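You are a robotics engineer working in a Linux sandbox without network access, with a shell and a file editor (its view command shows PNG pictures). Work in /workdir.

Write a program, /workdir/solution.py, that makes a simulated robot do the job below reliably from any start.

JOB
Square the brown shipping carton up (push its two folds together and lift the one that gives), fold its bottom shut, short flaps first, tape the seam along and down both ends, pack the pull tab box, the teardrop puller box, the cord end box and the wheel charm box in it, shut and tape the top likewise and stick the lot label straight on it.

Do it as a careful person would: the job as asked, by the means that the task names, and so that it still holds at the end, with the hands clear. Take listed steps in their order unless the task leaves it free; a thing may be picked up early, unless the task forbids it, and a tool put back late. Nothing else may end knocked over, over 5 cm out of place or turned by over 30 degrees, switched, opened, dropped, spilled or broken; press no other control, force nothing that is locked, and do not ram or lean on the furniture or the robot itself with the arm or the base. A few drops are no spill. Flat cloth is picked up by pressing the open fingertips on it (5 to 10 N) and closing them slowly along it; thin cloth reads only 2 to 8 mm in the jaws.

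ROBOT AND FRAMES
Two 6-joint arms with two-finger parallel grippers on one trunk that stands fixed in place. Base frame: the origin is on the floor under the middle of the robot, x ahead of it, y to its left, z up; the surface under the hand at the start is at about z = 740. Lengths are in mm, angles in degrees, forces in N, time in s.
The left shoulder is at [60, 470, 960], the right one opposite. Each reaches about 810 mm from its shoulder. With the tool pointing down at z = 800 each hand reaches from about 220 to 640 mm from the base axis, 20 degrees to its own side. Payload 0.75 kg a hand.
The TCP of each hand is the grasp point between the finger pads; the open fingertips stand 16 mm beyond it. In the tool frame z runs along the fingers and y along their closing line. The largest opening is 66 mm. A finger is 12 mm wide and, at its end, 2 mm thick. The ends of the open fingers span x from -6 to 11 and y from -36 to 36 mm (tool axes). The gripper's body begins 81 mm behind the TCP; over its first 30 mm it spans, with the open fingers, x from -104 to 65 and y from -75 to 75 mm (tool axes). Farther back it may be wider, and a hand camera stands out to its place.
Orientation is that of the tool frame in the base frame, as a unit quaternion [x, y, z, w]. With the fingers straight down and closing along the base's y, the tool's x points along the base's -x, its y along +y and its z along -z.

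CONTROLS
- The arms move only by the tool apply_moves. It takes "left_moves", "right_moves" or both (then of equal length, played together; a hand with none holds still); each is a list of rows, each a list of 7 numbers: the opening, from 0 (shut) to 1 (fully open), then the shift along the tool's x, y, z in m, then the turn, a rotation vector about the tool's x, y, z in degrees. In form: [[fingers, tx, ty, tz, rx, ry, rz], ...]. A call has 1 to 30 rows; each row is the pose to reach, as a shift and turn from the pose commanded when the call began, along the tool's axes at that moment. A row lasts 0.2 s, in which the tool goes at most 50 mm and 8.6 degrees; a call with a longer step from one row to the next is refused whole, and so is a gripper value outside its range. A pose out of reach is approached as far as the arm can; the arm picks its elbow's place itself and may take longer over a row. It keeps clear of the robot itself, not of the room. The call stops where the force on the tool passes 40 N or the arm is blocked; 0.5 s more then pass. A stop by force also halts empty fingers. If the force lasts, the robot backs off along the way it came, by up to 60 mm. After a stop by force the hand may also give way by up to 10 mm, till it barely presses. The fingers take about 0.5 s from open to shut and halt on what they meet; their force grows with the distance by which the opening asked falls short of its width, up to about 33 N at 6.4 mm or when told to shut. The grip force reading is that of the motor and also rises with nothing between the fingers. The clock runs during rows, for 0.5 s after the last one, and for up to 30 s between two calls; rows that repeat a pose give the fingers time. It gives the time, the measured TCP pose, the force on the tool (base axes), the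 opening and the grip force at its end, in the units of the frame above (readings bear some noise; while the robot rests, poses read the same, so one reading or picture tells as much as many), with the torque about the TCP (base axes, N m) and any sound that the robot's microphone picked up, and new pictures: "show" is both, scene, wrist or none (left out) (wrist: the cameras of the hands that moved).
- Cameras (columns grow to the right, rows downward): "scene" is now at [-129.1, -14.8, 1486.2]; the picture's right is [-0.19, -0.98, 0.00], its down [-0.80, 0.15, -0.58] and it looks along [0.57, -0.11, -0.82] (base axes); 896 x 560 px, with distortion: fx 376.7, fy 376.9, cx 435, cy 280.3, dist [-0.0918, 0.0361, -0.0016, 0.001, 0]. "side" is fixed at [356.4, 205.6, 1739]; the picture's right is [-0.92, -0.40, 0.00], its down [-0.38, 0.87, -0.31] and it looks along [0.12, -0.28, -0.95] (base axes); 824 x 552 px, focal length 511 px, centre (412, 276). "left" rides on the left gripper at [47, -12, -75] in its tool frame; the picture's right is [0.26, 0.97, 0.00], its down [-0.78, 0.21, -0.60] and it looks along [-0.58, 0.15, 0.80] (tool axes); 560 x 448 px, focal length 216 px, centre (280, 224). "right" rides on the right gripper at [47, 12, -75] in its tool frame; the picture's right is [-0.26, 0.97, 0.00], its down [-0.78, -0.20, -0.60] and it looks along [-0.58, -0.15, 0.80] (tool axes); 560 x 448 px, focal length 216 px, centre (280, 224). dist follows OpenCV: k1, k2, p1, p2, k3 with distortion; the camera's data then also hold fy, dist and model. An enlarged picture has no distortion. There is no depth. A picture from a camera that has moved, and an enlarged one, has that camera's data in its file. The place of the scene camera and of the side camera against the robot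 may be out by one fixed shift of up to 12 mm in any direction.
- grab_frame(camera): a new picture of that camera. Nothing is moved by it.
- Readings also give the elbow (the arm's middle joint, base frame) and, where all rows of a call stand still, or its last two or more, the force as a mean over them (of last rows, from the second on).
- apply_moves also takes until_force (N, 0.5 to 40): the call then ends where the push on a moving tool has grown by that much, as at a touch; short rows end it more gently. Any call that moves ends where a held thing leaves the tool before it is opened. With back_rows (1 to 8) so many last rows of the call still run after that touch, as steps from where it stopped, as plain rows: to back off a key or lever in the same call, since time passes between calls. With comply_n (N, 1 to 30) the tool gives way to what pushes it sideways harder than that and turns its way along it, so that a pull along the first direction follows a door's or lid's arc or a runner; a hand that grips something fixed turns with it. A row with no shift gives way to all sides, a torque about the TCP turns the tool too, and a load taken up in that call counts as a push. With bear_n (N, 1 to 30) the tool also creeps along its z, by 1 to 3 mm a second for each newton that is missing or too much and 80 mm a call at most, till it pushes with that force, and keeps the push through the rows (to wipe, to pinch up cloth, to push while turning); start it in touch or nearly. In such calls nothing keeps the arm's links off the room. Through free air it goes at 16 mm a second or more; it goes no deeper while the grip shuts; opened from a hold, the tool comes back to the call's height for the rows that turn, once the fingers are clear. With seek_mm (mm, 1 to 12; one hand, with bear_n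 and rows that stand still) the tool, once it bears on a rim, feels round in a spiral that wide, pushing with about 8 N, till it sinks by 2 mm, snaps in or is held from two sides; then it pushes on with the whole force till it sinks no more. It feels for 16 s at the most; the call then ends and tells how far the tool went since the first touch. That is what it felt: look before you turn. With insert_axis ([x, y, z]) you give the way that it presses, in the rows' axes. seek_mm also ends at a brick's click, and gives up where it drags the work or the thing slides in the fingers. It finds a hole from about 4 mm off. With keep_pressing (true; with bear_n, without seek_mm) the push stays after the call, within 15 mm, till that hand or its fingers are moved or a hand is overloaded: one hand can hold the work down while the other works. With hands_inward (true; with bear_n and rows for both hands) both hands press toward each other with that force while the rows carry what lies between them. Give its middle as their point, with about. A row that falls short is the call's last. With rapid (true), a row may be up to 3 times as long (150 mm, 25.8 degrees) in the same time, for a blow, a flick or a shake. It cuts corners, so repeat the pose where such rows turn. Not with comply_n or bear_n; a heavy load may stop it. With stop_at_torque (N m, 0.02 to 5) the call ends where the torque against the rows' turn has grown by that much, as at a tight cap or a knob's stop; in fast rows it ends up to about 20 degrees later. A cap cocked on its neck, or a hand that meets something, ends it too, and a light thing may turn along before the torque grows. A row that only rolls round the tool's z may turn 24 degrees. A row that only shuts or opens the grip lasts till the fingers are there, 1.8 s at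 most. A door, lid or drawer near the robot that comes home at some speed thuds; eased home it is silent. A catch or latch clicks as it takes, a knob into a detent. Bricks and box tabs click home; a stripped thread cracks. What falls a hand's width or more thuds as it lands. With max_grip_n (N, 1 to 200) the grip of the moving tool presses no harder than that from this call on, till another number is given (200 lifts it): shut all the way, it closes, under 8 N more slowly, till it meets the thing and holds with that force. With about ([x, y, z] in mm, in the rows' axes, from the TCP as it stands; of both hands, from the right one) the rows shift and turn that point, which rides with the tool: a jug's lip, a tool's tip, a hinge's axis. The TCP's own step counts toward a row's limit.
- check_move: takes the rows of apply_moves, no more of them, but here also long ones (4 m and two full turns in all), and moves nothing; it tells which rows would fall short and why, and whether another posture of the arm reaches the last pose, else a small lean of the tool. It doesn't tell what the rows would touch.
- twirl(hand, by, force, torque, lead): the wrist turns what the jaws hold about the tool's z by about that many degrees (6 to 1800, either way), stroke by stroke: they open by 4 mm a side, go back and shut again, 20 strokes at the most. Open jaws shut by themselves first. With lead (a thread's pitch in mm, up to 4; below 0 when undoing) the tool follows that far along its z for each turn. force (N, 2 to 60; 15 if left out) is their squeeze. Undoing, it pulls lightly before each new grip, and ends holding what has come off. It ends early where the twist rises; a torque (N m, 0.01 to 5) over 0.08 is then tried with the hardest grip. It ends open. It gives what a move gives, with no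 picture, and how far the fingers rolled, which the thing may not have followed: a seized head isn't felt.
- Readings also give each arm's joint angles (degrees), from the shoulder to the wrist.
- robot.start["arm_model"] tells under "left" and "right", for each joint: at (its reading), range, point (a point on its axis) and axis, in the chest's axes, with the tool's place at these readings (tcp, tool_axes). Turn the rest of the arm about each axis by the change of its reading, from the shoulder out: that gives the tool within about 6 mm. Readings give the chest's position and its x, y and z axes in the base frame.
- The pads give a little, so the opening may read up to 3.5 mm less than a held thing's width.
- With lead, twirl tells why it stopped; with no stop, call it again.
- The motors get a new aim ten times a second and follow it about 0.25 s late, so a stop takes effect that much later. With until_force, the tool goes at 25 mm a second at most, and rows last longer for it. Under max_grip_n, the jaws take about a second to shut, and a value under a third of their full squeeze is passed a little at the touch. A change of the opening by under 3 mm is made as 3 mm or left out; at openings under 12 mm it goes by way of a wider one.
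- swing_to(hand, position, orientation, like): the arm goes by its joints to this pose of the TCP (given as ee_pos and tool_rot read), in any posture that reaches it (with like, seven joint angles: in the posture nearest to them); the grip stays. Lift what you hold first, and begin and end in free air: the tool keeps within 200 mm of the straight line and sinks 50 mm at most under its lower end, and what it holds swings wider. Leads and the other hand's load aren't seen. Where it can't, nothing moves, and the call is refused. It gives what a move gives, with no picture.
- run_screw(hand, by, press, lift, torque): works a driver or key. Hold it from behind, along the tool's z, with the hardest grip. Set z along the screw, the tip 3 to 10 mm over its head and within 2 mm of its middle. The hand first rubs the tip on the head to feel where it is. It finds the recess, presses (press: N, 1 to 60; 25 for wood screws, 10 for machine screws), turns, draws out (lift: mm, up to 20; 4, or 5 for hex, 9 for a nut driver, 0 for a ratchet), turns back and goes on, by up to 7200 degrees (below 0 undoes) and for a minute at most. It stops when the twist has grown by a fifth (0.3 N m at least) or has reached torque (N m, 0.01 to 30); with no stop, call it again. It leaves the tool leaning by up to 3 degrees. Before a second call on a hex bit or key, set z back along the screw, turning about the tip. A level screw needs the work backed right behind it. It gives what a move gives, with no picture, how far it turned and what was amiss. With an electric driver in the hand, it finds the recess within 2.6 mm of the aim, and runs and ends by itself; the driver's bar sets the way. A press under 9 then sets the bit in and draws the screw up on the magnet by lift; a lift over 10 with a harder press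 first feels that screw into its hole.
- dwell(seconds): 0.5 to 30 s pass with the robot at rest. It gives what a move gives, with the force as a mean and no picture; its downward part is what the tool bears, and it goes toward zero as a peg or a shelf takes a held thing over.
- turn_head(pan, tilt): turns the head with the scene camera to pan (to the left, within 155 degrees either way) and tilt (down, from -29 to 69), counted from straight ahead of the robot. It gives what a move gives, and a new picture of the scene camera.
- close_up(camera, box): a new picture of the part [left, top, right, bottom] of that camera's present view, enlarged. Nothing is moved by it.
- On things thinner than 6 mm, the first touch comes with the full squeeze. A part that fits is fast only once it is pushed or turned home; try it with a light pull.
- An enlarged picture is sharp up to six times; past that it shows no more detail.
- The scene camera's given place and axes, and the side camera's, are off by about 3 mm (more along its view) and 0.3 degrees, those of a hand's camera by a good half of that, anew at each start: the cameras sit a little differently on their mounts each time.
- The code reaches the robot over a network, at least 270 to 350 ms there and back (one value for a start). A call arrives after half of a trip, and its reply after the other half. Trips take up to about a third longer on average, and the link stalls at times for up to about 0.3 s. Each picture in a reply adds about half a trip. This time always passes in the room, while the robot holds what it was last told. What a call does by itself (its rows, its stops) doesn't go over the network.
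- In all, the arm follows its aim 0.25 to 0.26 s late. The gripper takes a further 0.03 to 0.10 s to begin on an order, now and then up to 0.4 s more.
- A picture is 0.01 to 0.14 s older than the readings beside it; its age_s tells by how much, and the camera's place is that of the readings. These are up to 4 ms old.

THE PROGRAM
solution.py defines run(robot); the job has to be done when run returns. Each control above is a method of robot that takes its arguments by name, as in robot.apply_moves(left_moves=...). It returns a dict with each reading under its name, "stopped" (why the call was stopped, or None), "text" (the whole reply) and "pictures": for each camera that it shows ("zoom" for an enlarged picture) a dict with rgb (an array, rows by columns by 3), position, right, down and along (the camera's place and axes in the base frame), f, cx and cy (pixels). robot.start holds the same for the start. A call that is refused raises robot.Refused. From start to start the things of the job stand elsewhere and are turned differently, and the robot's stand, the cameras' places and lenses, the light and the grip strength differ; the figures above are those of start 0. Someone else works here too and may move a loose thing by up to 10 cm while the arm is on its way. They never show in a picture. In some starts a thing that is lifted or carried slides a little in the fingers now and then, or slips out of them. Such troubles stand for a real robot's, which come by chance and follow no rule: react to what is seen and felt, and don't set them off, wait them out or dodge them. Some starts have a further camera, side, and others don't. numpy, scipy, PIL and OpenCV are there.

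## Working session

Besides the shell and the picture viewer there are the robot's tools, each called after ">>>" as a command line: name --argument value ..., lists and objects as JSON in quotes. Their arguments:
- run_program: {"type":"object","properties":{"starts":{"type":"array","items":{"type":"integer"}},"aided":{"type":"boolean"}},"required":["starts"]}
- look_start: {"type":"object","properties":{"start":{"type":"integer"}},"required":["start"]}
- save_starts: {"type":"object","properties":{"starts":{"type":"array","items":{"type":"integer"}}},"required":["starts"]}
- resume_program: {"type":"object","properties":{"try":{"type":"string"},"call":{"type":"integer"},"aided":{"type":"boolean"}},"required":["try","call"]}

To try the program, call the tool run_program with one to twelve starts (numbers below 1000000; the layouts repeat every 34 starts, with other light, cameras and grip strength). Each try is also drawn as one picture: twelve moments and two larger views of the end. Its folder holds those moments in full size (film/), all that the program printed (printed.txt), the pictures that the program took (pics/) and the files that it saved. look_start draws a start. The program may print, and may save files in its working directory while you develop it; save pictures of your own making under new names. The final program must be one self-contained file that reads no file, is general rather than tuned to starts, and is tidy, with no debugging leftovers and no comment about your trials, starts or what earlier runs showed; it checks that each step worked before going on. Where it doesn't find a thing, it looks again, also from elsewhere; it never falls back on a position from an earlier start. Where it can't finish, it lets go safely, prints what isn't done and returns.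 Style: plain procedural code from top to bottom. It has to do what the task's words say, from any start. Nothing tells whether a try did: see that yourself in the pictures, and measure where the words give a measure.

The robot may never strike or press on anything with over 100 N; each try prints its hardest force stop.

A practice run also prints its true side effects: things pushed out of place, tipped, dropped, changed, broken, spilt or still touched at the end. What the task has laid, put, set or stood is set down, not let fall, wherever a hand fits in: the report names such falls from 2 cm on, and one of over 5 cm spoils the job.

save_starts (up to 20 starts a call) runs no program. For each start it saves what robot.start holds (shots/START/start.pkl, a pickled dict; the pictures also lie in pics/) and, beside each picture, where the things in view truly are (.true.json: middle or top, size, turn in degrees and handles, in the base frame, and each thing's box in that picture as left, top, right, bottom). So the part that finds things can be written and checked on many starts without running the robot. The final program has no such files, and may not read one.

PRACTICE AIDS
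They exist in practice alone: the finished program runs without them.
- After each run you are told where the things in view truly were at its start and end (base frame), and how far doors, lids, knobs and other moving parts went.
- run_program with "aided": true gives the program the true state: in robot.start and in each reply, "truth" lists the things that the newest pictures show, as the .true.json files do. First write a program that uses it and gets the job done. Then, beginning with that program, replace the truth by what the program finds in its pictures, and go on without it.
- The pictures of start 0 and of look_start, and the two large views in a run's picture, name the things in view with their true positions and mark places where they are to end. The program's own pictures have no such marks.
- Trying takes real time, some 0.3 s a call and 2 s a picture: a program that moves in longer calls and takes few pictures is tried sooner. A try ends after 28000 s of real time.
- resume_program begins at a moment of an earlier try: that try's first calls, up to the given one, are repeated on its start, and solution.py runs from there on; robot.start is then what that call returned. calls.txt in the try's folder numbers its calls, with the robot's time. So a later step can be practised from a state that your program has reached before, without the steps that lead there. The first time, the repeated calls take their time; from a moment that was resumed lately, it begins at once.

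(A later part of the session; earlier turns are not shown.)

```bash
cd /workdir && sed -n 1,330p dev/steps.py
```

```text
# ---------------------------------------------------------------- folding

HALF_LENGTH = 114
FLAPS = {'left': ((-70.5, 70.5), (108, 112)), 'right': ((-70.5, 70.5), (-112, -108)),
         'near': ((-77.5, -73.5), (-107.5, 107.5)), 'far': ((73.5, 77.5), (-107.5, 107.5))}
BOTTOM, TOP = 909, 836
TIP = vec(2.5, 0, 16)
PAD = vec(2.5, 0, 6)
SLACK = np.zeros(3)
SHUT_JAWS = [to(g=0), to(), to(), to()]
carton = {}


def stand_at(pose):
    """Notes where the carton stands: s runs along its seam to the left, c across it away from the robot."""
    c, s, _ = rz(pose[2]).T
    carton.update(pose=vec(pose), centre=vec(pose[0], pose[1], 0), yaw=pose[2], s=s, c=c)
    return s, c


def standing(shape):
    """The standing carton and its upright flaps: shape is its pose and the angle by which it is out of square."""
    top = carton['top']
    body = np.vstack([block((-77.5, 77.5), (-107.5, 107.5), (741, top - 1)), block((-70.5, 70.5), (-112, 112), (741, top - 1)),
                      block((-77.5, 77.5), (-111, 111), (top - 92, top - 4))])
    parts = [body] + [block(*FLAPS[name], (top - 4, top + 72)) for name in FLAPS if name not in carton['bent']]
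    return [at(shape, part + np.outer(part[:, 0], [0, sind(shape[3]), 0])) for part in parts]


def locate():
    """Looks where the standing carton is now."""
    return stand_at(see_carton(standing, [40, 40, 15, 4], np.r_[carton['pose'], 0])[:3])


def on(s, c, z):
    return carton['centre'] + s * carton['s'] + c * carton['c'] + z * UP


def leaning(toward, by, closing):
    """Tool orientation for fingers that point down and, by that angle, toward a level direction."""
    return axes(toward * sind(by) - UP * cosd(by), closing)


def short_flap_arc(end, hinge, angle, off=0):
    """The place for a fingertip that pushes a short flap (end: 1 left, -1 right) which stands at that angle."""
    r = 62 - angle / 6
    return on(end * (111 - r * sind(angle) + (7 + off) * cosd(angle)), 0, hinge + r * cosd(angle) + (7 + off) * sind(angle))


def pinch_flap(name, pinch):
    """Pinches a flap with the right hand, trying also to either side of where it should stand. Gives its angle."""
    for angle in (carton['bent'].get(name, 0) + off for off in (0, 25, -25)):
        go('right', [to(*pinch(angle, 45), .65), to(*pinch(angle, 20)), to(*pinch(angle))] + SHUT_JAWS)
        if arm['right']['width'] > .8:
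            return angle
        go('right', [to(g=.65), to(), to(*pinch(angle, 45))])
    raise Trouble(f'the {name} flap was not gripped')


def bend_right_flap(goal):
    """Bends the right flap in a pinch, which does not shear the carton, and draws the carton to the goal by it."""
    def pinch(angle, back=0):
        Q, R = rot(-carton['c'] * angle), leaning(carton['c'], 25, carton['s'])
        return on(-111, -10, carton['top'] - 6) + Q @ (67 * UP - back * R[:, 2]), Q @ R

    arm['right']['contact'] = PAD
    go('right', via('right', *pinch(0, 55), .65))
    locate()
    go('right', [to(*pinch(a)) for a in [*range(pinch_flap('right', pinch) + 8, 40, 8), 40, 32, 24]], turn=4)
    was, way, carton['bent']['right'] = carton['pose'], [], 15
    for f in (.25, .5, .75, 1):
        stand_at(between(was, goal, f))
        way.append(to(*pinch(22)))
    go('right', way + [to(), to(g=.35), to(), to(*pinch(22, 45))], step=15, turn=4)
    check('creased')


def fold_short_flaps():
    """Creases the right flap until it stays down, and leaves the left hand holding the left one down."""
    s, c, hinge, bent = carton['s'], carton['c'], carton['top'] - 6, carton['bent']
    arm['right']['contact'] = arm['left']['contact'] = TIP
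    move(via('left', on(175, 0, hinge + 70), leaning(-s, 28, c), 1), via('right', on(-150, 0, hinge + 120), leaning(s, 50, -c), 1))
    s, c = locate()
    if bent['right'] < 50:
        move([to(on(135, 0, hinge - 5)), to(on(120, 0, hinge - 5))],
             [to(short_flap_arc(-1, hinge, 10, 25)), to(short_flap_arc(-1, hinge, 18, 4))], step=20)
        pushes = [(a, 3 * cosd(a) * s) for a in (30, 45, 60, 75, 90)]
        move([to(push=-f / 2) for a, f in pushes],
             [to(short_flap_arc(-1, hinge, a), push=f - 4 * sind(a) * UP) for a, f in pushes] + [to()], step=8)
        check('pushed')
        move([to(push=SLACK), to(aim('left') + 15 * s)], [to(short_flap_arc(-1, hinge, 70, 10), push=SLACK), to(on(-100, 0, hinge + 85))])
        bent['right'] = 50
    move([to(g=0), to(short_flap_arc(1, hinge, 0, 10) + 20 * c)], [to(on(-100, 0, hinge + 85)), to(R=leaning(c, 10, s))])
    for along in (-100, -106, -94):
        s, c = locate()
        go('right', to(on(along, 0, hinge + 60)))
        settle('right', within=2)
        go('right', [to(on(along, 0, hinge + 20)), to(on(along + 3, 0, hinge - 23)), to()], step=12)
        note('straddle', lag('right'))
        if lag('right')[2] > -14:
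            break
        go('right', [to(on(along, 0, hinge + 20)), to(on(along, 0, hinge + 85))], step=20)
    else:
        raise Trouble('the right flap could not be creased')
    go('right', [to(on(-109, 0, hinge - 23), g=14 / 66), to(), to()], step=12)
    check('straddled')
    go('right', [to(g=.5), to(on(-88, 0, hinge - 20), g=.8)], step=8)
    pushes = [(a, 4 * cosd(a) * s) for a in (0, 15, 30, 45, 60, 75, 92)]
    move([to(short_flap_arc(1, hinge, a) + 20 * c, push=-f - 3 * sind(a) * UP) for a, f in pushes] + [to()],
         [to(push=f) for a, f in pushes], step=8)
    check('left pushed')
    bent['left'] = 50
    require(np.linalg.norm(lag('left')) < 20, 'the left flap did not fold')
    go('right', [to(on(-92, 0, hinge - 20), g=1, push=SLACK), to(), to(on(-92, 0, hinge + 95))], step=20)
    check('shorts')


def gapes():
    """Tells whether the hole between the short flaps shows, as it does unless the long ones lie flat."""
    if DRY: return False
    far, near = (vec([on(s, side * c, carton['top']) for s in range(-32, -4, 3) for c in range(10, 52, 3)]) for side in (1, -1))
    view = look('scene', np.vstack([far, near]))
    dark = sample(view, view['light'], far) < .6 * np.median(sample(view, view['light'], near))
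    note('gapes', 100 * np.median(sample(view, view['light'], far)) / np.median(sample(view, view['light'], near)), 100 * sample(view, hue(view, 'card'), far).mean())
    return np.mean(dark | ~sample(view, hue(view, 'card'), far)) > .4


def hold_shut():
    """Presses both long flaps flat under the left fingertips."""
    top = carton['top']
    if not arm['left']['push'].any():
        s, c = locate()
        arm['left']['contact'] = TIP
        go('left', to(vec(*aim('left')[:2], max(aim('left')[2], top + 85))))
        go('left', via('left', on(75, 0, top + 85), leaning(-s, 28, c), 1) + [to(on(75, 0, top + 28), push=-4 * UP)], step=20)
    go('left', [to(on(75, 0, top + 16), g=.7, push=-8 * UP), to(on(75, 0, top + 4), g=.5, push=-15 * UP), to()], step=5)
    check('shut')
    locate()
    require(abs(point('left')[2] - top - 2) < 11 and not gapes(), 'the flaps do not lie flat')


def fold_long_flaps():
    """Creases the long flaps in a pinch and hands one after the other over to the left fingers, which hold them shut."""
    hinge, bent = carton['top'] - 2, carton['bent']
    arm['right']['contact'], arm['left']['contact'] = PAD, TIP

    def pinch(side, angle, back=0):
        Q, R = rot(-side * carton['s'] * angle), leaning(carton['s'], 58, side * carton['c'])
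        return on(-94, side * 75.5, hinge) + Q @ (63 * UP - back * R[:, 2]), Q @ R

    def slide_off(place):
        go('right', [to(*place, .35), to(), to(place[0] - 42 * s + 8 * UP)], step=15)

    near, far = partial(pinch, -1), partial(pinch, 1)
    go('right', via('right', on(-150, -76, hinge + 125), near(0)[1], .65))
    s, c = locate()
    go('right', [to(*near(a)) for a in [*range(pinch_flap('near', near) + 8, 48, 8), 48]], turn=4)
    check('near 48')
    require(np.linalg.norm(lag('right')) < 18, 'the near flap did not fold')
    bent['near'] = 42
    off_flap = [to(on(100, 20, hinge + 28), push=SLACK), to(on(165, 0, hinge + 85))]
    go('left', off_flap if arm['left']['push'].any() else via('left', on(165, 0, hinge + 85), leaning(-s, 28, c), 0))
    go('right', [to(*near(a)) for a in (56, 64, 72, 76)], turn=4.5)
    go('left', [to(on(80, -32, hinge + 70), leaning(-s, 28, c)), to(on(75, -32, hinge + 22), push=-2 * UP), to()], step=15)
    check('near 76')
    slide_off(near(68))
    check('near off')
    go('left', [to(on(75, -30, hinge + 6), push=-11 * UP), to(), to(push=-8 * UP)], step=5)
    check('near')
    go('right', via('right', on(-145, 60, hinge + 110), far(0)[1], .65))
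    s, c = locate()
    go('right', [to(*far(a)) for a in [*range(pinch_flap('far', far) + 8, 72, 8), 72]], turn=4)
    check('far')
    bent['far'] = 42
    require(np.linalg.norm(lag('right')) < 18, 'the far flap did not fold')
    go('left', [to(on(75, -34, hinge + 22), push=SLACK), to(on(75, -38, hinge + 45)), to(on(75, -30, hinge + 68))], step=12)
    check('lifted')
    go('left', [to(on(75, -16, hinge + 68), g=1), to(), to(), to(on(75, -9, hinge + 46)), to(on(75, 0, hinge + 28), push=-4 * UP)], step=12)
    check('both')
    slide_off(far(62))
    go('right', to(aim('right') - 55 * s + 42 * UP))
    check('out')
    hold_shut()


def shut_flaps(goal):
    """Folds the flaps that are still to be folded, the short ones first."""
    if 'right' not in carton['bent']:
        bend_right_flap(goal)
    if 'near' not in carton['bent']:
        fold_short_flaps()
    fold_long_flaps()


# ---------------------------------------------------------------- taping

GRIP_ON_GUN, ROLLER_ON_GUN = vec(-42, -18.3, 774), vec(141.5, -50.5, 769)
GUN_RIM = disc(37.5, 9, 53.5, [TABLE])
MIDDLE = vec(2.5, 0, 0)
AS_GRIPPED = vec(0, 0, 0, 0, -10, 0)
gun = {}


def in_hand(points, slip):
    """Points of the gun in the right tool's frame, when the gun has slipped by this shift and turn in the jaws."""
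    return (points - GRIP_ON_GUN) @ DOWN @ rot(slip[3:]).T + MIDDLE + slip[:3]


def see_gun_in_hand():
    """Looks how the gun has slipped in the right hand, and gives the distance by which that moves its roller."""
    a = arm['right']

    def parts_at(slip):
        return [in_hand(part, slip) @ a['facing'].T + a['at'] for part in (GUN_HUB, GUN_HANDLE)]

    guesses = [AS_GRIPPED + [0, 0, 0, 0, pivot, 0] for pivot in (-8, 0, 12, 24, 36)]
    view = look('right', parts_at(np.zeros(6))[0], 90)
    view['light'][cover(view, [block((-150, -25), (27, 120), (-24, -14)) @ a['facing'].T + a['at']])] = 0
    edge = rim(view, hue(view, 'pink'), [part for guess in guesses for part in parts_at(guess)])
    if len(edge) < 60:
        return np.inf
    found = [fit(lambda x: gaps(view, edge, parts_at(x)), guess, [6, .7, 2, 1, 20, 1]) for guess in guesses]
    gun['slip'] = max(found, key=lambda slip: (abs(slip[4]) < 50) * np.sum(np.abs(gaps(view, edge, parts_at(slip))) < 1.5))
    noteview('gun', view, hue(view, 'pink'), parts_at(gun['slip']), gun['slip'], np.mean(np.abs(gaps(view, edge, parts_at(gun['slip']))) < 1.5))
    gun_report()
    return np.linalg.norm(in_hand(ROLLER_ON_GUN, gun['slip']) - in_hand(ROLLER_ON_GUN, AS_GRIPPED))


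def gun_leaning(by):
    """Tool orientation in which the gun's handle leads along the seam, raised by that angle."""
    return rz(gun['skew']) @ axes(carton['c'], UP * cosd(by) - carton['s'] * sind(by)) @ rot(gun['slip'][3:]).T


def skew_gun():
    """Sets the gun as little askew to the seam as the forearm's range allows at the carton's right end."""
    a = arm['right']
    for gun['skew'] in range(0, -6, -1):
        R = gun_leaning(92)
        q, _ = inverse('right', on(-150, 0, carton['top'] - 20) - R @ a['contact'], R, a['q'])
        if abs(q[3] - a['offset'][3]) < 170:
            break
    note('skew', gun['skew'], q[3], a['offset'][3])


def draw_gun_near():
    """Drags the gun by its handle to where the hand can get upright over it, if it lies farther off."""
    a = arm['right']
    pose = find('tape gun')
    handle = at(pose, GRIP_ON_GUN - [20, 0, 0])
    outward = vec(*(at(pose, GRIP_ON_GUN) - a['shoulder'])[:2], 0)
    too_far = np.linalg.norm(outward) - 520
    if too_far > 35:
        R = rot(min(too_far / 3.5, 35) * np.cross(unit(outward), UP)) @ rz(pose[2]) @ DOWN
        near = handle - too_far * unit(outward)
        go('right', via('right', handle - 90 * R[:, 2], R, 1) + [to(handle - 40 * R[:, 2])])
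        settle('right', within=2)
        go('right', [to(handle), to(g=.3), to(), to(), to(near), to(g=1), to(), to(), to(near + 70 * UP)], step=10)
        rest('right')


def grip_gun():
    """Grips the gun's handle next to the roll and gives the gun's pose."""
    a = arm['right']
    a['contact'], gun['slip'] = MIDDLE, AS_GRIPPED.copy()
    draw_gun_near()
    pose = hover('tape gun', 'right', lambda pose: (at(pose, GRIP_ON_GUN) + 70 * UP, rz(pose[2]) @ DOWN))
    grip, R = gun_raised(pose, 0)[:2]
    go('right', to(grip + 28 * UP, R))
    settle('right')
    go('right', [to(grip)] + SHUT_JAWS, step=10)
    require(18 < a['width'] < 26, 'the tape gun was not gripped')
    a.update(holds='tape gun', load=2.6, load_at=vec(-70, 25, 0))
    return pose


def gun_raised(pose, f, lift=0):
    """The way point at which the gun from that pose is rolled onto its rim, f of the way to where it can be lifted."""
    turn = rz(between(pose[2], 30, f)) @ rx(-62 * f)
    height = TABLE + lift - ((GUN_RIM - GRIP_ON_GUN) @ turn.T)[:, 2].min()
    return to(vec(*between(at(pose, GRIP_ON_GUN)[:2], (385, -490), f), height), turn @ DOWN @ rot(gun['slip'][3:]).T)


def gun_aloft():
    return to(vec(450, -420, 1020), rz(75) @ ry(45) @ rx(-78) @ DOWN)


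def gun_over(x):
    """The way point at which the hand carries the gun over the seam, clear of the carton."""
    R = rz(-4 * (x < 0)) @ axes(carton['c'] + .08 * UP, UP * cosd(66) - carton['s'] * sind(66))
    return to(on(x, 0, carton['top'] + 222), R, push=SLACK)


def move_gun(place):
    """Moves the gun to that place, barely off the table, unless it lies there already."""
    if moved(find('tape gun'), place) > 25:
        pose = grip_gun()
        go('right', [gun_raised(pose, 0, 12), gun_raised(place, 0, 12)], step=15)
        put_gun_down(place)
        rest('right')
        require(moved(find('tape gun'), place) < 25, 'the tape gun is not in its place')


def take_gun():
    """Flat, the gun would pivot in the jaws; so it is rolled onto its rim before it is lifted."""
    pose = grip_gun()
    go('right', [gun_raised(pose, f) for f in np.linspace(.125, 1, 8)], step=15, turn=4)
    gun_report()
    go('right', [gun_raised(pose, 1, 60), gun_aloft()], step=20, turn=5)
    require(see_gun_in_hand() < 35, 'the tape gun slipped in the hand')


def put_gun_down(pose):
    a = arm['right']
    a['contact'] = MIDDLE
    if aim('right')[2] > 900 or aim('right')[2] > 850 and aim('right')[1] > -370:
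        x = (aim('right') - carton['centre']) @ carton['s']
        if x > -250:
            go('right', [gun_over(min(x, 200)), gun_over(-172)], step=25, turn=5)
        go('right', gun_aloft(), step=25, turn=5)
        see_gun_in_hand()
        a['contact'] = in_hand(GRIP_ON_GUN, gun['slip'])
        go('right', gun_raised(pose, 1, 60), step=25, turn=5)
    if a['R'][2, 2] > -.8:
        go('right', [gun_raised(pose, f) for f in np.linspace(1, .125, 8)], step=12, turn=4)
    go('right', [gun_raised(pose, 0), to()], step=8, turn=4)
    a.update(holds=None, load=0.0)
    go('right', [to(), to(g=.8), to(), to(), to(aim('right') + 60 * UP), to(aim('right') + 180 * UP)])
    seen['tape gun'] = pose
```

```bash
cd /workdir && sed -n 330,729p dev/steps.py
```

```text
    seen['tape gun'] = pose


def pry(angle):
    """Reckons with the gun as turned by that angle between the jaws, which a push across it pries apart."""
    gun['slip'][5] = angle
    arm['right']['contact'] = in_hand(ROLLER_ON_GUN, gun['slip'])


def tape_wall(end, lean, heights):
    """Rolls along an end wall (1 left, -1 right), turning the hand toward it until the roller presses hard enough."""
    way, stuck = -end * carton['s'], False
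    for z in heights:
        for _ in range(9):
            go('right', [to(on(end * 123, 0, carton['top'] + z), gun_leaning(lean), push=5.5 * way), to()], step=5, turn=2.5)
            stuck |= heard('rip')
            require(np.linalg.norm(np.cross(lag('right'), way)) < 35, 'the tape gun was held up')
            missing = -lag('right') @ way / give('right', way) - (.3 if z == heights[0] else 1.1)
            note(f'wall{z}', '   F', 5.5 + lag('right') @ way / give('right', way), 'w', arm['right']['width'], 'pry', gun['slip'][5])
            if missing < 0 or arm['right']['width'] > 27.5 or z > -8:
                break
            require(abs(gun['slip'][5]) < 24, 'an end wall was not felt')
            pry(gun['slip'][5] + end * np.clip(4 * missing, 2, 5))
        check(f'far{z}' if end > 0 else f'near{z}')
    require(stuck, 'the tape did not stick on an end wall')


def tape_seam():
    """Rolls one strip up the right end, along the seam and down the left end, and cuts it."""
    s, top = locate()[0], carton['top']

    def roll(x, lean, force):
        return to(on(x, 0, top + 12), gun_leaning(lean), push=force * (.12 * s - UP))

    go('right', gun_over(-172), step=25, turn=5)
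    require(see_gun_in_hand() < 45, 'the tape gun slipped in the hand')
    pry(0)
    skew_gun()
    go('right', [to(on(-152, 0, top - 25), gun_leaning(92)), to(on(-140, 0, top - 54))], step=20)
    settle('right')
    check('gun')
    move(to(push=-3 * s - 15 * UP), to(on(-126, 0, top - 50)), step=5)
    tape_wall(-1, 92, (-46, -30, -14, -2))
    pry(0)
    move(to(push=-15 * UP), [to(on(-124, 0, top + 14), gun_leaning(92), push=SLACK), to(on(-120, 0, top + 28)), to(on(-102, 0, top + 28)), to()],
         step=5, turn=3)
    require(see_gun_in_hand() < 45, 'the tape gun slipped in the hand')
    pry(0)
    go('right', [to(on(-99, 0, top + 24), gun_leaning(91)), to()], step=5, turn=3)
    check('over')
    go('right', [to(on(-96, 0, top + 12)), roll(-92, 90, 5.5), to()], step=5)
    check('edge')
    require(lag('right') @ s < 15, 'the tape gun was held up')
    go('right', roll(0, 90, 5.5), step=10)
    require(heard('rip'), 'the tape did not stick on the seam')
    away = rz(site['taping'][2] + 44)[:, 0]
    go('left', [to(push=SLACK), to(on(78, 15, top + 30)), to(on(73, 55, top + 30), leaning(-away, 58, np.cross(away, UP)), .35),
                to(on(69, 51, top + 4)), to(push=-12 * UP)], step=15)
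    check('half')
    gun['skew'] = np.clip(20 - carton['yaw'], 0, 3.5)
    for x, lean, force in ((60, 62, 5), (92, 46, 4.7), (112, 44, 4.5), (124, 44, 4.5), (136, 44, 4.2)):
        go('right', roll(x, lean, force), step=8, turn=4)
        check(f's{x}')
        require(lag('right') @ s < 30, 'the tape gun was held up')
    go('right', [to(on(138, 0, top), gun_leaning(42), push=SLACK), to(on(136, 0, top - 10), gun_leaning(36)), to()], step=5)
    settle('right', within=2)
    check('beyond')
    move(to(push=3 * s - 12 * UP), to(on(126, 0, top - 10)), step=2)
    tape_wall(1, 34, (-11, -30, -52))
    for lean in (45, 52, 58, 65, 72):
        go('right', [to(R=gun_leaning(lean)), to()], turn=3)
        if heard('snap'):
            break
    pry(0)
    move(to(push=-12 * UP), [to(on(126, 0, top - 52), gun_leaning(lean), push=SLACK), to(on(150, 0, top - 35), gun_leaning(65)),
                            to(on(150, -10, top + 50), gun_leaning(75))], step=15, turn=4)
    go('left', [to(push=SLACK), to(aim('left') + 40 * UP + 30 * away), to(on(200, 150, top + 100))])
    check('taped')


def astray(turn):
    """Tells whether the carton stands too far from the place for taping, or turned against it by more than that."""
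    off = carton['pose'] - site['taping']
    return np.linalg.norm(off[:2]) > 18 or abs(off[2]) > turn


def tape_up(home):
    """Tapes the shut carton where both arms reach, sets the gun down at home and looks at the seam."""
    if gun.get('has cut'):
        move_gun(home)
    else:
        locate()
        if astray(6) or not arm['left']['push'].any() or np.linalg.norm(aim('left') - on(75, 0, carton['top'])) > 30:
            let_go(['left'])
            rest(*HANDS)
            for _ in range(3):
                if astray(4.5):
                    move_gun(home)
                    shift_carton(site['taping'])
            rest('right')
            hold_shut()
        take_gun()
        tape_seam()
        gun['has cut'] = True
        put_gun_down(home)
    rest(*HANDS)
    locate()
    if not DRY: snap('scene', f"taped{carton['top']}", on(0, 0, carton['top']), 400)
    gun['has cut'] = False
    require(taped_share(carton['top']) > .95, 'the tape does not cover the seam')
    require(ends_taped(), 'the tape does not go down both ends')


def taped_share(top):
    """The share of a seam at that height that shows tape."""
    if DRY: return 1
    seam = vec([on(x, y, top) for x in range(-104, 105, 4) for y in (-8, 8)])
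    view = look('scene', seam)
    note('seam', 100 * sample(view, hue(view, 'orange'), seam).mean())
    return sample(view, hue(view, 'orange'), seam).mean()


def ends_taped():
    """Looks with both hands' cameras whether the tape, browner than the card beside it, goes down the end walls."""
    top, browner = carton['top'], []
    move(*[gaze(h, on(end * 235, -10, top + 85), on(end * 114, 0, top - 25)) for h, end in zip(HANDS, (1, -1))])
    for h, end in zip(HANDS, (1, -1)):
        if DRY: browner = [1]; continue
        view = look(h, vec([on(end * 114, y, top - z) for y in (-70, 70) for z in (0, 90)]), 10)
        view['truth'] = dict(pose=carton['pose'], top=top, end=end)  # dbg
        keepview(f'end{top}{h[0]}{int(latest["time"])}', view)
        for z in range(12, 37, 6):
            lane, beside = (sample(view, view['warm'] + view['red'], [on(end * 113, y + middle, top - z) for y in range(-10, 11, 2)])
                            for middle in (0, 46))
            browner.append(np.median(lane) - np.median(beside))
    note('ends', 100 * vec(browner))
    rest(*HANDS)
    return min(browner) > .12


# ---------------------------------------------------------------- carrying the carton

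def clasp(pose, z, roll, gap=1, squeeze=0):
    """Way points at which the open fingertips of both hands point at the carton's end walls, as far as the left wrist turns."""
    s, c = stand_at(pose)
    lean, turn = 90 - 12 * cosd(roll), rz(min(0, 22 - pose[2])) @ rot(-s * roll)
    return [to(on(end * (HALF_LENGTH + gap), 0, z), turn @ leaning(-end * s, lean, -end * c), 1, -end * squeeze * s)
            for end in (1, -1)]


def clasped(pose, z, roll):
    return clasp(pose, z, roll, squeeze=10)


def both(legs, **options):
    return move(*map(list, zip(*legs)), **options)


def take_carton(z, roll):
    """Clasps the carton by its end walls and gives its pose."""
    locate()
    pose = carton['pose']
    for h in HANDS:
        arm[h]['contact'] = TIP
    move(*[via(h, *way[:3]) for h, way in zip(HANDS, clasp(pose, 970, roll, 50))])
    both([clasp(pose, z + 30, roll, 25), clasp(pose, z, roll, 14)])
    settle(*HANDS, within=2, tries=2)
    both([clasp(pose, z, roll)] + [clasped(pose, z, roll)] * 2, step=6)
    check('clasped')
    return pose


def leave_carton(pose, z, roll):
    both([clasped(pose, z - 6, roll)] * 2, step=5)
    check('down')
    both([clasp(pose, z - 3, roll), clasp(pose, z + 2, roll, 15)], step=6)
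    both([clasp(pose, z + 40, roll, 30), clasp(pose, 980, roll, 50)])


def turn_over(goal):
    """Lifts the carton between both hands, rolls it half a turn and sets it down at the goal."""
    start = take_carton(838, -15)
    both([clasped(start, 885, -15)] + [clasped(between(start, goal, f), 900, -15) for f in (1 / 3, 2 / 3, 1)], step=15, turn=4)
    check('lifted')
    both([clasped(goal, 900, roll) for roll in (30, 75, 120, 165)], turn=6)
    check('rolled')
    both([clasped(goal, 825, 165)], step=12)
    leave_carton(goal, 811, 165)
    rest(*HANDS)
    locate()
    require(taped_share(BOTTOM) < .5, 'the carton was not turned over')
    carton.update(top=TOP, bent={})
    locate()


def shift_carton(goal):
    """Carries the standing carton to the goal, barely off the table."""
    z, roll = (821, 160) if carton['top'] == TOP else (838, -15)
    start = take_carton(z, roll)
    both([clasped(between(start, goal, f), z + 8, roll) for f in (0, 1 / 3, 2 / 3, 1)], step=12, turn=3)
    check('shifted')
    leave_carton(goal, z, roll)
    locate()


# ---------------------------------------------------------------- packing and labelling

# For each box in turn: its place along the seam, the level that it stands on, and the tilt that keeps the hand off the flaps.
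PACKING = (70, 748, 22), (0, 744, 0), (70, 782, 22), (0, 778, 0)


def in_carton(name):
    """Looks into the carton with the left hand's camera for a box."""
    arm['left']['contact'] = TIP
    go('left', to(vec(*aim('left')[:2], max(aim('left')[2], 955))))
    go('left', via('left', on(25, -45, 965), rz(carton['yaw']) @ ry(-20) @ DOWN, 1) + [to()])
    inside = at(carton['pose'], block((-72, 72), (-107, 107), (TABLE + 8, TOP)))
    view = look('left', inside, 0)
    keepview('packed' + name[0], view)
    if BOXES[name]:
        return (hue(view, BOXES[name]) & cover(view, [inside])).sum() > 600 * (view['f'] / 280) ** 2
    return any(spot_rectangle(view, (90, 52), z, carton['pose'], 80, range(0, 180, 4)) is not None for z in (816, 780))


def pack_box(name, s, floor, tilt):
    if name not in seen and in_carton(name):
        return
    if crowds_carton(find(name)):
        shift_carton(site['taping'])
        rest('right')
    park_box(name)
    if moved(carton['pose'], site['packing']) > 60:
        shift_carton(site['packing'])
        rest('right')
    take_box(name, 20, 195)
    del seen[name]
    locate()
    place = shifted(carton['pose'], 0, s)
    put_box(place, floor, 955, 20, 20, tilt)
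    box_report('packed', name, place)
    require(in_carton(name), f'the {name} is not in the carton')


def label_grip(ahead):
    return axes(ahead * cosd(24) - UP * sind(24), -UP)


def take_label():
    """Pinches the label's free end and peels it off the feeder."""
    def grip(pose, back, up):
        return at(pose, [-51 - back, 0, LABEL_LEVEL + up]), label_grip(rz(pose[2])[:, 0])

    arm['left']['contact'] = PAD
    pose = hover('label', 'left', lambda pose: grip(pose, 76, 70), .6)
    go('left', to(*grip(pose, 41, 10)))
    settle('left')
    for back in (1, 4, 7):
        go('left', to(*grip(pose, back, 0)), step=8)
        settle('left')
        go('left', SHUT_JAWS)
        note('label grip', arm['left']['width'])
        if arm['left']['width'] < .9:
            break
        go('left', [to(g=.35), to(), to()])
    else:
        raise Trouble('the label was not gripped')
    arm['left']['holds'] = 'label'
    go('left', [to(*grip(pose, back + more, up)) for more, up in ((0, 10), (15, 25), (30, 50), (50, 90), (50, 120))], step=6)
    go('left', to(*grip(pose, back + 50, 175)), step=15)
    label_report('peeled')


def label_in_hand(plane):
    """Looks how the label, which droops in two bends, has slipped in the left fingers: its shift and turn in their plane."""
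    def thirds(slip):
        ends = np.cumsum([vec(-6, 0, 0)] + [38 * ry(droop)[:, 0] for droop in (0, slip[3], slip[3] + slip[4])], axis=0)
        return [at(slip, [end + [0, y, 0] for end in ends[i:i + 2] for y in (-38, 38)]) @ plane.T + point('left') for i in range(3)]

    guess = vec(4, 0, 0, 14, 5)
    if DRY: return guess[:3]
    view = look('scene', np.vstack(thirds(guess)), 45)
    bright = np.percentile(view['light'][cover(view, thirds(guess))], 80)
    white = ~hue(view, 'card') & (view['light'] > .75 * bright)
    require(white[cover(view, thirds(guess))].mean() > .2, 'the label is not in the hand')
    view['light'] = np.minimum(view['light'], .55 * bright)
    slip, share = outline_pose(view, white, thirds, guess, [15, 15, 15, 3, 3])
    noteview('hanging', view, white, thirds(slip), slip, share)
    return (slip if share > .5 else guess)[:3]


def dab(x, stay=False):
    """Presses the right fingertips on the label, there along the seam."""
    go('right', [to(on(x, 32, TOP + 14)), to(on(x, 32, TOP + 1)), to(push=-5 * UP), to()]
       + [to(push=SLACK), to(on(x, 32, TOP + 14))] * (not stay), step=7)


def lay_label():
    """Lays the label along the far flap, free end first, and dabs it down."""
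    go('left', via('left', on(40, -20, TOP + 130), label_grip(-carton['s'])))
    s, c = locate()
    a, plane = arm['left'], rz(carton['yaw'] - 90) @ ry(24)
    arm['right']['contact'] = TIP
    move(to(on(40, -48, TOP + 92), label_grip(-s)), via('right', on(-130, 10, TOP + 110), leaning(s, 35, -c), .7))
    settle('left')
    label_report('aloft')
    slip = label_in_hand(plane)
    a['contact'] = PAD + a['R'].T @ plane @ [*slip[:2], 0]
    go('left', to(on(36, 32, TOP + 90), rot(-slip[2] * plane[:, 2]) @ a['R']), step=15, turn=4)
    settle('left')
    go('left', [to(on(x, 32, TOP + z)) for x, z in ((32, 72), (34, 60), (38, 45), (42, 30), (45, 18), (47, 12), (47, 12))], step=5)
    label_report('laid')
    go('right', to(on(-48, 32, TOP + 40)))
    dab(-46)
    dab(-20, stay=True)
    a['holds'] = None
    go('left', [to(aim('left') + 4 * UP, g=.2), to(), to(), to(aim('left') + 40 * s + 8 * UP)], step=5)
    go('left', to(on(200, 80, TOP + 100)))
    go('right', [to(push=SLACK), to(aim('right') + 14 * UP)], step=7)


def label_on_carton():
    """The label's turn against the seam, or None if it is not on the carton."""
    rest(*HANDS)
    locate()
    if DRY: return 0 if 'label' not in seen else None
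    place = shifted(carton['pose'], 32, 0) + [0, 0, 90]
    found = spot_rectangle(look('scene', square(place, 110), 50), (114, 76), TOP, place, 36, place[2] + np.arange(-32, 33, 4))
    note('label', place, found)
    return None if found is None else found[2] - place[2]


def label_carton():
    """Moves the carton where the feeder leaves room, sticks the label on it and presses that down all along."""
    if label_on_carton() is None:
        if apart(outline(carton['pose'], (-78, 78), (-114, 114)), outline(seen['label'], (-300, -50), (-72, 0))) < 0:
            shift_carton(vec(site['taping'][0], min(seen['label'][1] - 198, -110), 6))
            rest('right')
        take_label()
        lay_label()
        if DRY: del seen['label']
        places = 3, 26, 48
    else:
        arm['right']['contact'] = TIP
        go('right', via('right', on(-46, 32, TOP + 70), leaning(carton['s'], 35, -carton['c']), .7))
        places = -46, -20, 3, 26, 48
    for x in places:
        dab(x)
    label_report('stuck')
    turn = label_on_carton()
    require(turn is not None, 'the label is not on the carton')
    require(abs(turn) < 6, 'the label is not straight')


# ---------------------------------------------------------------- the job

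def let_go(hands):
    """Sets down what these hands hold, ends their pushing, and draws them back and up."""
    for h in hands:
        a = arm[h]
        for _ in range(5):
            try:
                if a['holds'] == 'tape gun':
                    put_gun_down(seen['tape gun'])
                elif a['holds']:
                    feel({h: -UP}, reach=250)
                a.update(holds=None, load=0.0)
                break
            except (Trouble, bot.Refused) as trouble:
                print(f'Setting down was held up, as {trouble}.')
    for ahead in (0, 22, 45):
        ways = {}
        for h in hands:
            a = arm[h]
            back = aim(h) - 45 * a['R'][:, 2] + [ahead, 0, 10]
            opening = min(1, a['width'] / 66 + .2) if a['width'] > .5 and a['holds'] != 'tape gun' else None
            ways[h] = [to(push=SLACK), to(), to(g=opening), to(), to(), to(back), to(vec(*back[:2], max(back[2], 1000)))]
            if aim(h)[2] > 1000:
                ways[h] = ways[h][:5]
        try:
            move(**ways, step=20, max_grip_n=200)
            break
        except (Trouble, bot.Refused) as trouble:
            print(f'The hands were held up, as {trouble}.')
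    for h in hands:
        restart(h)
        if arm[h]['holds'] != 'tape gun':
            arm[h]['holds'] = None


def attempt(step, *arguments, hands=HANDS, tries=3):
    """Runs a step; where it goes wrong, these hands let go and it is run again."""
    for left in reversed(range(tries)):
        try:
            return step(*arguments)
        except (Trouble, bot.Refused) as trouble:
            if not left:
                raise
            print(f'Trying again, as {trouble}.')
            let_go(hands)
            require(not any(arm[h]['holds'] for h in hands), 'the tape gun could not be set down')
```

```bash
cd /workdir && cat dev/core.py dev/main.py
```

```text
import re
from functools import partial
from itertools import product

import numpy as np
import cv2
from scipy.spatial.transform import Rotation

HANDS = ('left', 'right')
JOINTS = [0, 1, 3, 4, 5, 6]
TABLE = 740.0
FULL_STRETCH = 592

# Joint servos: stiffness (N m / rad), droop under the arm's weight (deg / N m), friction band (deg).
STIFFNESS = np.array([65, 265, 230, 10, 37, 10.0])
DROOP = np.array([0, .11, .11, .35, .15, 0])
FRICTION = np.array([.13, .25, .48, .2, .25, .24])
FRICTION_PER_LOAD = np.array([0, .055, 0, .1, .1, 0])

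bot = None
arm = {}
latest = {}


class Trouble(Exception):
    """A step did not go as planned."""


# ---------------------------------------------------------------- geometry

def vec(*a):
    return np.array(a if len(a) > 1 else a[0], float)


def unit(v):
    return vec(v) / np.linalg.norm(v)


def rot(v):
    return Rotation.from_rotvec(np.radians(vec(v))).as_matrix()


def rotvec(R):
    return np.degrees(Rotation.from_matrix(R).as_rotvec())


def rx(a):
    return rot([a, 0, 0])


def ry(a):
    return rot([0, a, 0])


def rz(a):
    return vec([cosd(a), -sind(a), 0], [sind(a), cosd(a), 0], [0, 0, 1])


def axes(z, y):
    """Tool orientation with the fingers along z and the closing line nearest to y."""
    z = unit(z)
    y = unit(vec(y) - z * (vec(y) @ z))
    return np.column_stack([np.cross(y, z), y, z])


def between(start, goal, f):
    return vec(start) + (vec(goal) - start) * f


def sind(a):
    return np.sin(np.radians(a))


def cosd(a):
    return np.cos(np.radians(a))


DOWN = axes([0, 0, -1], [0, 1, 0])
UP = vec(0, 0, 1)


# ---------------------------------------------------------------- arms

def forward(h, q):
    """Tool place, tool axes, and the joints' points and axes at these true joint angles."""
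    a = arm[h]
    R, t, points, lines = np.eye(3), a['chest'].copy(), [], []
    for c, u, K, angle in zip(a['points'], a['axes'], a['cross'], np.radians(q - a['zero'])):
        points.append(R @ c + t)
        lines.append(R @ u)
        Q = np.eye(3) + np.sin(angle) * K + (1 - np.cos(angle)) * K @ K
        t = t + R @ (c - Q @ c)
        R = R @ Q
    return R @ a['tcp'] + t, R @ a['tool'], vec(points), vec(lines)


def joint_step(state, p, R):
    """Joint change (deg) that takes the arm from this state toward a pose, and how far off it is."""
    p0, R0, points, lines = state
    miss = np.r_[p - p0, np.radians(rotvec(R @ R0.T)) * 200]
    J = np.vstack([np.cross(lines, p0 - points).T, lines.T * 200])
    return np.degrees(J.T @ np.linalg.solve(J @ J.T + 30 * np.eye(6), miss)), np.linalg.norm(miss)


def inverse(h, p, R, q):
    for _ in range(25):
        step, miss = joint_step(forward(h, q), p, R)
        if miss < .1:
            break
        q = np.clip(q + step * min(1, 15 / np.abs(step).max()), *arm[h]['range'] + arm[h]['offset'])
    return q, miss


def posture(h, p, R):
    """Joint angles for a tool pose, with the wrist bent the usual way."""
    wrist = p - 200 * R[:, 2] - arm[h]['shoulder']
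    waist = np.degrees(np.arctan2(wrist[1], wrist[0])) * arm[h]['axes'][0][2]
    found = [inverse(h, p, R, vec(waist, 15, 90, forearm, 60, roll)) for forearm in (0, -100, 100) for roll in (0, -120, 120)]
    return min(found, key=lambda f: max(f[1], .5) + 5 * (f[0][4] < 0))[0]


def weight_torque(p, R, points, lines):
    torque = np.cross(lines, p - 120 * R[:, 2] - points)[:, 2] * .012
    torque[:3] += np.cross(lines, (points[2] + points[4]) / 2 - points)[:3, 2] * .01
    torque[1] += np.cross(lines[1], points[2] - points[1])[2] * .008
    return torque


def command_for(h, p, R, push):
    """The pose to command so that the soft arm gets to (p, R) and pushes there with that force."""
    a = arm[h]
    q, _ = inverse(h, p, R, a['q'])
    a['side'] = np.clip(a['side'] + (q - a['q']) / .08, -1, 1)
    a['trim'] *= np.exp(-np.abs(q - a['q']).max() / 40)
    a['q'] = q
    p0, R0, points, lines = forward(h, q)
    weight = weight_torque(p0, R0, points, lines)
    torque = np.cross(lines, p0 + R0 @ a['contact'] - points) @ push / 1000
    torque += np.cross(lines, p0 + R0 @ a['load_at'] - points)[:, 2] * a['load'] / 1000
    lead = DROOP * weight + a['side'] * (FRICTION + FRICTION_PER_LOAD * np.abs(weight))
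    p1, R1, _, _ = forward(h, q - a['offset'] + lead + a['trim'] + np.degrees(torque / STIFFNESS))
    p, R = p + p1 - p0 - a['shift'], R1 @ R0.T @ R
    stretch = p - 200 * R[:, 2] - a['shoulder']
    return p - stretch * max(0, 1 - FULL_STRETCH / np.linalg.norm(stretch)), R


def take_readings(reply):
    """Notes a reply; the hands' poses are corrected by the joints' offsets and the arm's shift."""
    latest.clear()
    latest.update(reply)
    for h in HANDS:
        a = arm[h]
        a['read'] = vec(reply[h + '_ee_pos']), Rotation.from_quat(reply[h + '_tool_rot']).as_matrix()
        q = vec(reply[h + '_joint angles'])[JOINTS]
        (p0, R0, _, _), (p1, R1, _, _) = forward(h, q), forward(h, q + a['offset'])
        a.update(at=a['read'][0] + p1 - p0 + a['shift'], facing=R1 @ R0.T @ a['read'][1], angles=q + a['offset'],
                 force=vec(reply[h + '_wrist_force']), width=reply[h + '_gripper_width'])
    return reply


def adopt(h):
    """Plan on from where the hand is read to be."""
    a = arm[h]
    a.update(p=a['at'].copy(), R=a['facing'].copy(), q=a['angles'].copy(), push=np.zeros(3),
             side=np.zeros(6), trim=np.zeros(6))


def restart(h):
    """Commands the pose where the hand is, so that the commanded pose is known again."""
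    a = arm[h]
    for _ in range(3):
        adopt(h)
        p, R = a['sent'] = command_for(h, a['p'], a['R'], a['push'])
        try:
            take_readings(bot.swing_to(hand=h, position=p.tolist(), orientation=Rotation.from_matrix(R).as_quat().tolist(),
                                       like=list(map(float, latest[h + '_joint angles']))))
        except bot.Refused:
            break
        if not latest['stopped']:
            return
    a['sent'] = a['read']


def start_arms(robot):
    global bot
    bot = robot
    for h in HANDS:
        m = robot.start['arm_model'][h]
        pick = lambda key: vec([m[key][j] for j in JOINTS])
        lines = vec([unit(u) for u in pick('axis')])
        arm[h] = dict(chest=vec(robot.start['chest position']), points=pick('point'), axes=lines, zero=pick('at'),
                      cross=[np.cross(np.eye(3), u) for u in lines], range=pick('range').T, tcp=vec(m['tcp']),
                      tool=vec(m['tool_axes']).T, contact=vec(2.5, 0, 16), load=0.0, load_at=np.zeros(3),
                      offset=np.zeros(6), shift=np.zeros(3), holds=None, stiff_to=0,
                      g=min(1.0, robot.start[h + '_gripper_width'] / 66))
        arm[h]['shoulder'] = arm[h]['chest'] + arm[h]['points'][1]
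    take_readings(robot.start)


def to(p=None, R=None, g=None, push=None):
    """A way point: place of the hand's contact point, orientation, opening and push. None keeps each as it is."""
    return p, R, g, push


def via(h, p, R, g=None):
    """Way points for a straight line on which the wrist's joints turn evenly."""
    a = arm[h]
    start, turn = aim(h), posture(h, vec(p) - R @ a['contact'], R) - a['q']
    parts, ways = int(max(np.abs(turn).max() / 15, np.linalg.norm(p - start) / 45)) + 1, []
    for f in np.arange(1, parts) / parts:
        q = a['q'] + turn * f
        for _ in range(5):
            place, facing, points, lines = forward(h, q)
            place = place + facing @ a['contact']
            q[:3] += np.degrees(np.linalg.solve(np.cross(lines[:3], place - points[:3]).T, between(start, p, f) - place)).clip(-15, 15)
            q[2] = max(q[2], 45)
        ways.append(to(place, facing, g))
    return ways + [to(p, R, g)]


def aim(h):
    """Where the hand's contact point is meant to be."""
    return arm[h]['p'] + arm[h]['R'] @ arm[h]['contact']


def point(h):
    """Where the hand's contact point is read to be."""
    return arm[h]['at'] + arm[h]['facing'] @ arm[h]['contact']


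def rows_needed(h, start, end):
    """The rows that a step takes. A stretched arm goes slowly, or its joints' friction would read as a collision."""
    was, now = (np.linalg.norm(pose[0] - 200 * pose[1][:, 2] - arm[h]['shoulder']) for pose in (start, end))
    return max(np.linalg.norm(end[0] - start[0]) / 48, np.linalg.norm(rotvec(start[1].T @ end[1])) / 8.4,
               abs(was - now) / np.interp(max(was, now), [490, 525, 550, 563, 580], [50, 20, 7, 3, 2]))


def stairs(h, start, row):
    """The rows for a row. An arm that has proved stiff bends shoulder and elbow in turn, so that their frictions don't add up."""
    a = arm[h]
    if not a['stiff_to']:
        return [row]
    q0, q1 = (inverse(h, *pose[:2], a['angles'])[0] for pose in (start, row))
    if q0[2] > a['stiff_to'] or q1[2] < q0[2] + .05:
        return [row]
    count = int(q1[2] - q0[2]) + 1
    eased = vec(0, 0, (q0[2] - q1[2]) / count - .4, 0, 0, 0), vec(0, .7 * np.sign(q0[1] - q1[1]), 0, 0, 0, 0)
    return [forward(h, between(q0, q1, (k + 1) / count) + ease)[:2] + row[2:] for k in range(count) for ease in eased for _ in range(2)]


def send(rows, again=3, **options):
    """Plays rows of commanded poses, {hand: [(p, R, g)]}. It goes on after a stop that only a flap or a stretched arm causes."""
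    fine = {h: [] for h in rows}
    before = {h: arm[h]['sent'] for h in rows}
    for i in range(len(next(iter(rows.values())))):
        parts = int(max(rows_needed(h, before[h], rows[h][i]) for h in rows)) + 1
        for left in range(parts, 0, -1):
            steps = {}
            for h in rows:
                (p0, R0), (p, R, g) = before[h], rows[h][i]
                before[h] = p0 + (p - p0) / left, R0 @ rot(rotvec(R0.T @ R) / left)
                steps[h] = stairs(h, (p0, R0), before[h] + (g,))
            for h in rows:
                fine[h] += steps[h] + steps[h][-1:] * (max(map(len, steps.values())) - len(steps[h]))
    count = len(next(iter(fine.values())))
    for i in range(0, count, 30):
        moves = {}
        for h in fine:
            p0, R0 = arm[h]['sent']
            moves[h + '_moves'] = [list(map(float, np.r_[g, R0.T @ (p - p0) / 1000, rotvec(R0.T @ R)]))
                                   for p, R, g in fine[h][i:i + 30]]
            arm[h]['sent'] = fine[h][min(i + 30, count) - 1][:2]
        why = take_readings(bot.apply_moves(**moves, **options))['stopped']
        if not why and 'out of reach' not in latest['text']:
            continue
        plans = {h: dict(arm[h]) for h in HANDS}
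        for h in HANDS:
            restart(h)
        stop = re.search(r'row (\d+) \((\w+) hand', why or '')
        require(stop, why or 'a pose was out of reach')
        a = arm[stop.group(2)]
        if 'left the tool' in why and a['holds']:
            lost = a['holds']
            a.update(holds=None, load=0.0)
            raise Trouble(f'the {lost} slipped out of the hand')
        require(again and ('left the tool' in why or re.search('limit at 4[01] N', why) and a['angles'][2] < 92), why)
        if 'limit' in why:
            a['stiff_to'] = max(a['stiff_to'], min(a['angles'][2] + 12, 90))
        done = i + int(stop.group(1)) - 1
        remaining = {h: fine[h][done:] if h in fine else [plans[h]['sent'] + (plans[h]['g'],)] * (count - done) for h in HANDS}
        for h in HANDS:
            arm[h].update({key: plans[h][key] for key in ('p', 'R', 'q', 'push', 'side', 'trim')})
        return send(remaining, again - 1, **options)


def move(left=None, right=None, step=35, turn=7, **options):
    """Takes the hands through their way points, leg by leg together; step and turn are per row."""
    ways = {h: w if isinstance(w, list) else [w] for h, w in zip(HANDS, (left, right)) if w is not None}
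    rows = {h: [] for h in ways}
    for i in range(max(map(len, ways.values()))):
        legs, count = {}, 1
        for h in ways:
            a = arm[h]
            p, R, g, push = ways[h][i] if i < len(ways[h]) else to()
            shift = np.zeros(3) if p is None else vec(p) - aim(h)
            spin = np.zeros(3) if R is None else rotvec(a['R'].T @ R)
            more = np.zeros(3) if push is None else vec(push) - a['push']
            a['g'] = a['g'] if g is None else g
            legs[h] = aim(h), shift, a['R'], spin, a['push'], more
            count = max(count, np.linalg.norm(shift) / step, np.linalg.norm(spin) / turn, np.linalg.norm(more) / 4)
        count = int(np.ceil(count - 1e-6))
        for h, (p, shift, R, spin, push, more) in legs.items():
            a = arm[h]
            for f in np.arange(1, count + 1) / count:
                a['R'] = R @ rot(spin * f)
                a['p'] = p + shift * f - a['R'] @ a['contact']
                a['push'] = push + more * f
                rows[h].append(command_for(h, a['p'], a['R'], a['push']) + (a['g'],))
    return send(rows, **options)


def go(h, ways, **options):
    return move(**{h: ways}, **options)


def settle(*hands, within=1.0, tries=3):
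    """Trims the commands of free hands until the readings agree with the plan."""
    for _ in range(tries):
        off = [h for h in hands if np.linalg.norm(point(h) - aim(h)) > within]
        if not off:
            break
        for h in off:
            a = arm[h]
            points, lines = forward(h, a['angles'])[2:]
            miss, _ = joint_step((a['at'], a['facing'], points, lines), a['p'], a['R'])
            way = np.where(np.abs(miss) > .05, np.sign(miss), a['side'])
            a['trim'] += np.clip(miss * np.where(way * a['side'] > .5, 1, .4), -3, 3)
            a['side'] = way
        move(**{h: [to(), to()] for h in off})


def give(h, direction):
    """Millimetres that the hand's contact point yields per newton along a direction."""
    p, R, points, lines = forward(h, arm[h]['q'])
    lever = np.cross(lines, p + R @ arm[h]['contact'] - points) @ direction
    return np.sum(lever ** 2 / STIFFNESS) / 1000


def feel(ways, reach=40, hold=3, firm=4.5):
    """Steps the hands on, {hand: direction}, until each meets something; it then rests there with a light push."""
    todo, gone, free = list(ways), dict.fromkeys(ways, 0), {}
    while todo and min(gone[h] for h in todo) < reach:
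        steps = {h: np.clip(6 * give(h, ways[h]), 3, 8) for h in todo}
        move(**{h: to(aim(h) + steps[h] * ways[h]) for h in todo}, step=8)
        for h in list(todo):
            gone[h] += steps[h]
            force = -arm[h]['force'] @ ways[h]
            free[h] = min(free.get(h, 7), force) if h in free else np.clip(force, 2, 7)
            short = lag(h) @ ways[h]
            if force > max(free[h], 2) + firm and short > 0:
                todo.remove(h)
                arm[h]['p'] = arm[h]['p'] - short * ways[h]
                arm[h]['q'] = inverse(h, arm[h]['p'], arm[h]['R'], arm[h]['q'])[0]
                arm[h]['push'] = hold * ways[h]
    move(**{h: to() for h in ways})
    return not todo


def require(condition, otherwise):
    if not condition:
        raise Trouble(otherwise)


def lag(h):
    """How far the hand's contact point is held back from its aim."""
    return aim(h) - point(h)


def heard(sound):
    return re.search(rf'heard:.*\b{sound}\b', latest['text']) is not None


def get_ready(robot):
    """Takes the arms over, calibrates them, finds the things and clears the middle of the table."""
    start_arms(robot)
    for h in HANDS:
        mount_eye(h, robot.start['pictures'][h])
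        restart(h)
    rest(*HANDS)
    mount_eye('scene', bot.turn_head(pan=-7, tilt=52)['pictures']['scene'])
    attempt(calibrate)
    survey()
    stage('park')
    park_boxes()


def run(robot):
    todo = ['square the carton', 'shut its bottom', 'tape its bottom', 'pack the boxes', 'shut its top', 'tape its top',
            'stick the label on']
    try:
        get_ready(robot)

        stage('square')
        attempt(square_carton)
        stage('stand')
        attempt(stand_carton_up, site['standing'])
        todo.remove('square the carton')

        stage('shortb')
        attempt(shut_flaps, site['taping'] + [5, -11, -3])
        todo.remove('shut its bottom')
        stage('gunb')
        attempt(tape_up, seen['tape gun'], hands=['right'])
        todo.remove('tape its bottom')

        stage('flip')
        attempt(turn_over, site['packing'])
        for name, place in zip(BOXES, PACKING):
            stage('pack' + name[0])
            attempt(pack_box, name, *place, tries=5)
        todo.remove('pack the boxes')

        stage('shift')
        attempt(shift_carton, site['taping'])
        stage('shortt')
        attempt(shut_flaps, site['taping'])
        todo.remove('shut its top')
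        stage('gunt')
        attempt(tape_up, site['gun'], hands=['right'])
        stage('home')
        attempt(move_gun, site['gun'])
        todo.remove('tape its top')

        stage('label')
        attempt(label_carton)
        if not DRY: snap('scene', 'end', on(0, 0, TOP), 400)
        note('ALL DONE')
        print('The carton is packed, taped and labelled.')
    except Exception as trouble:
        trace(trouble)
        print(f'Stopped, as {trouble}. Not done: {", ".join(todo)}.')
        let_go(HANDS)
```

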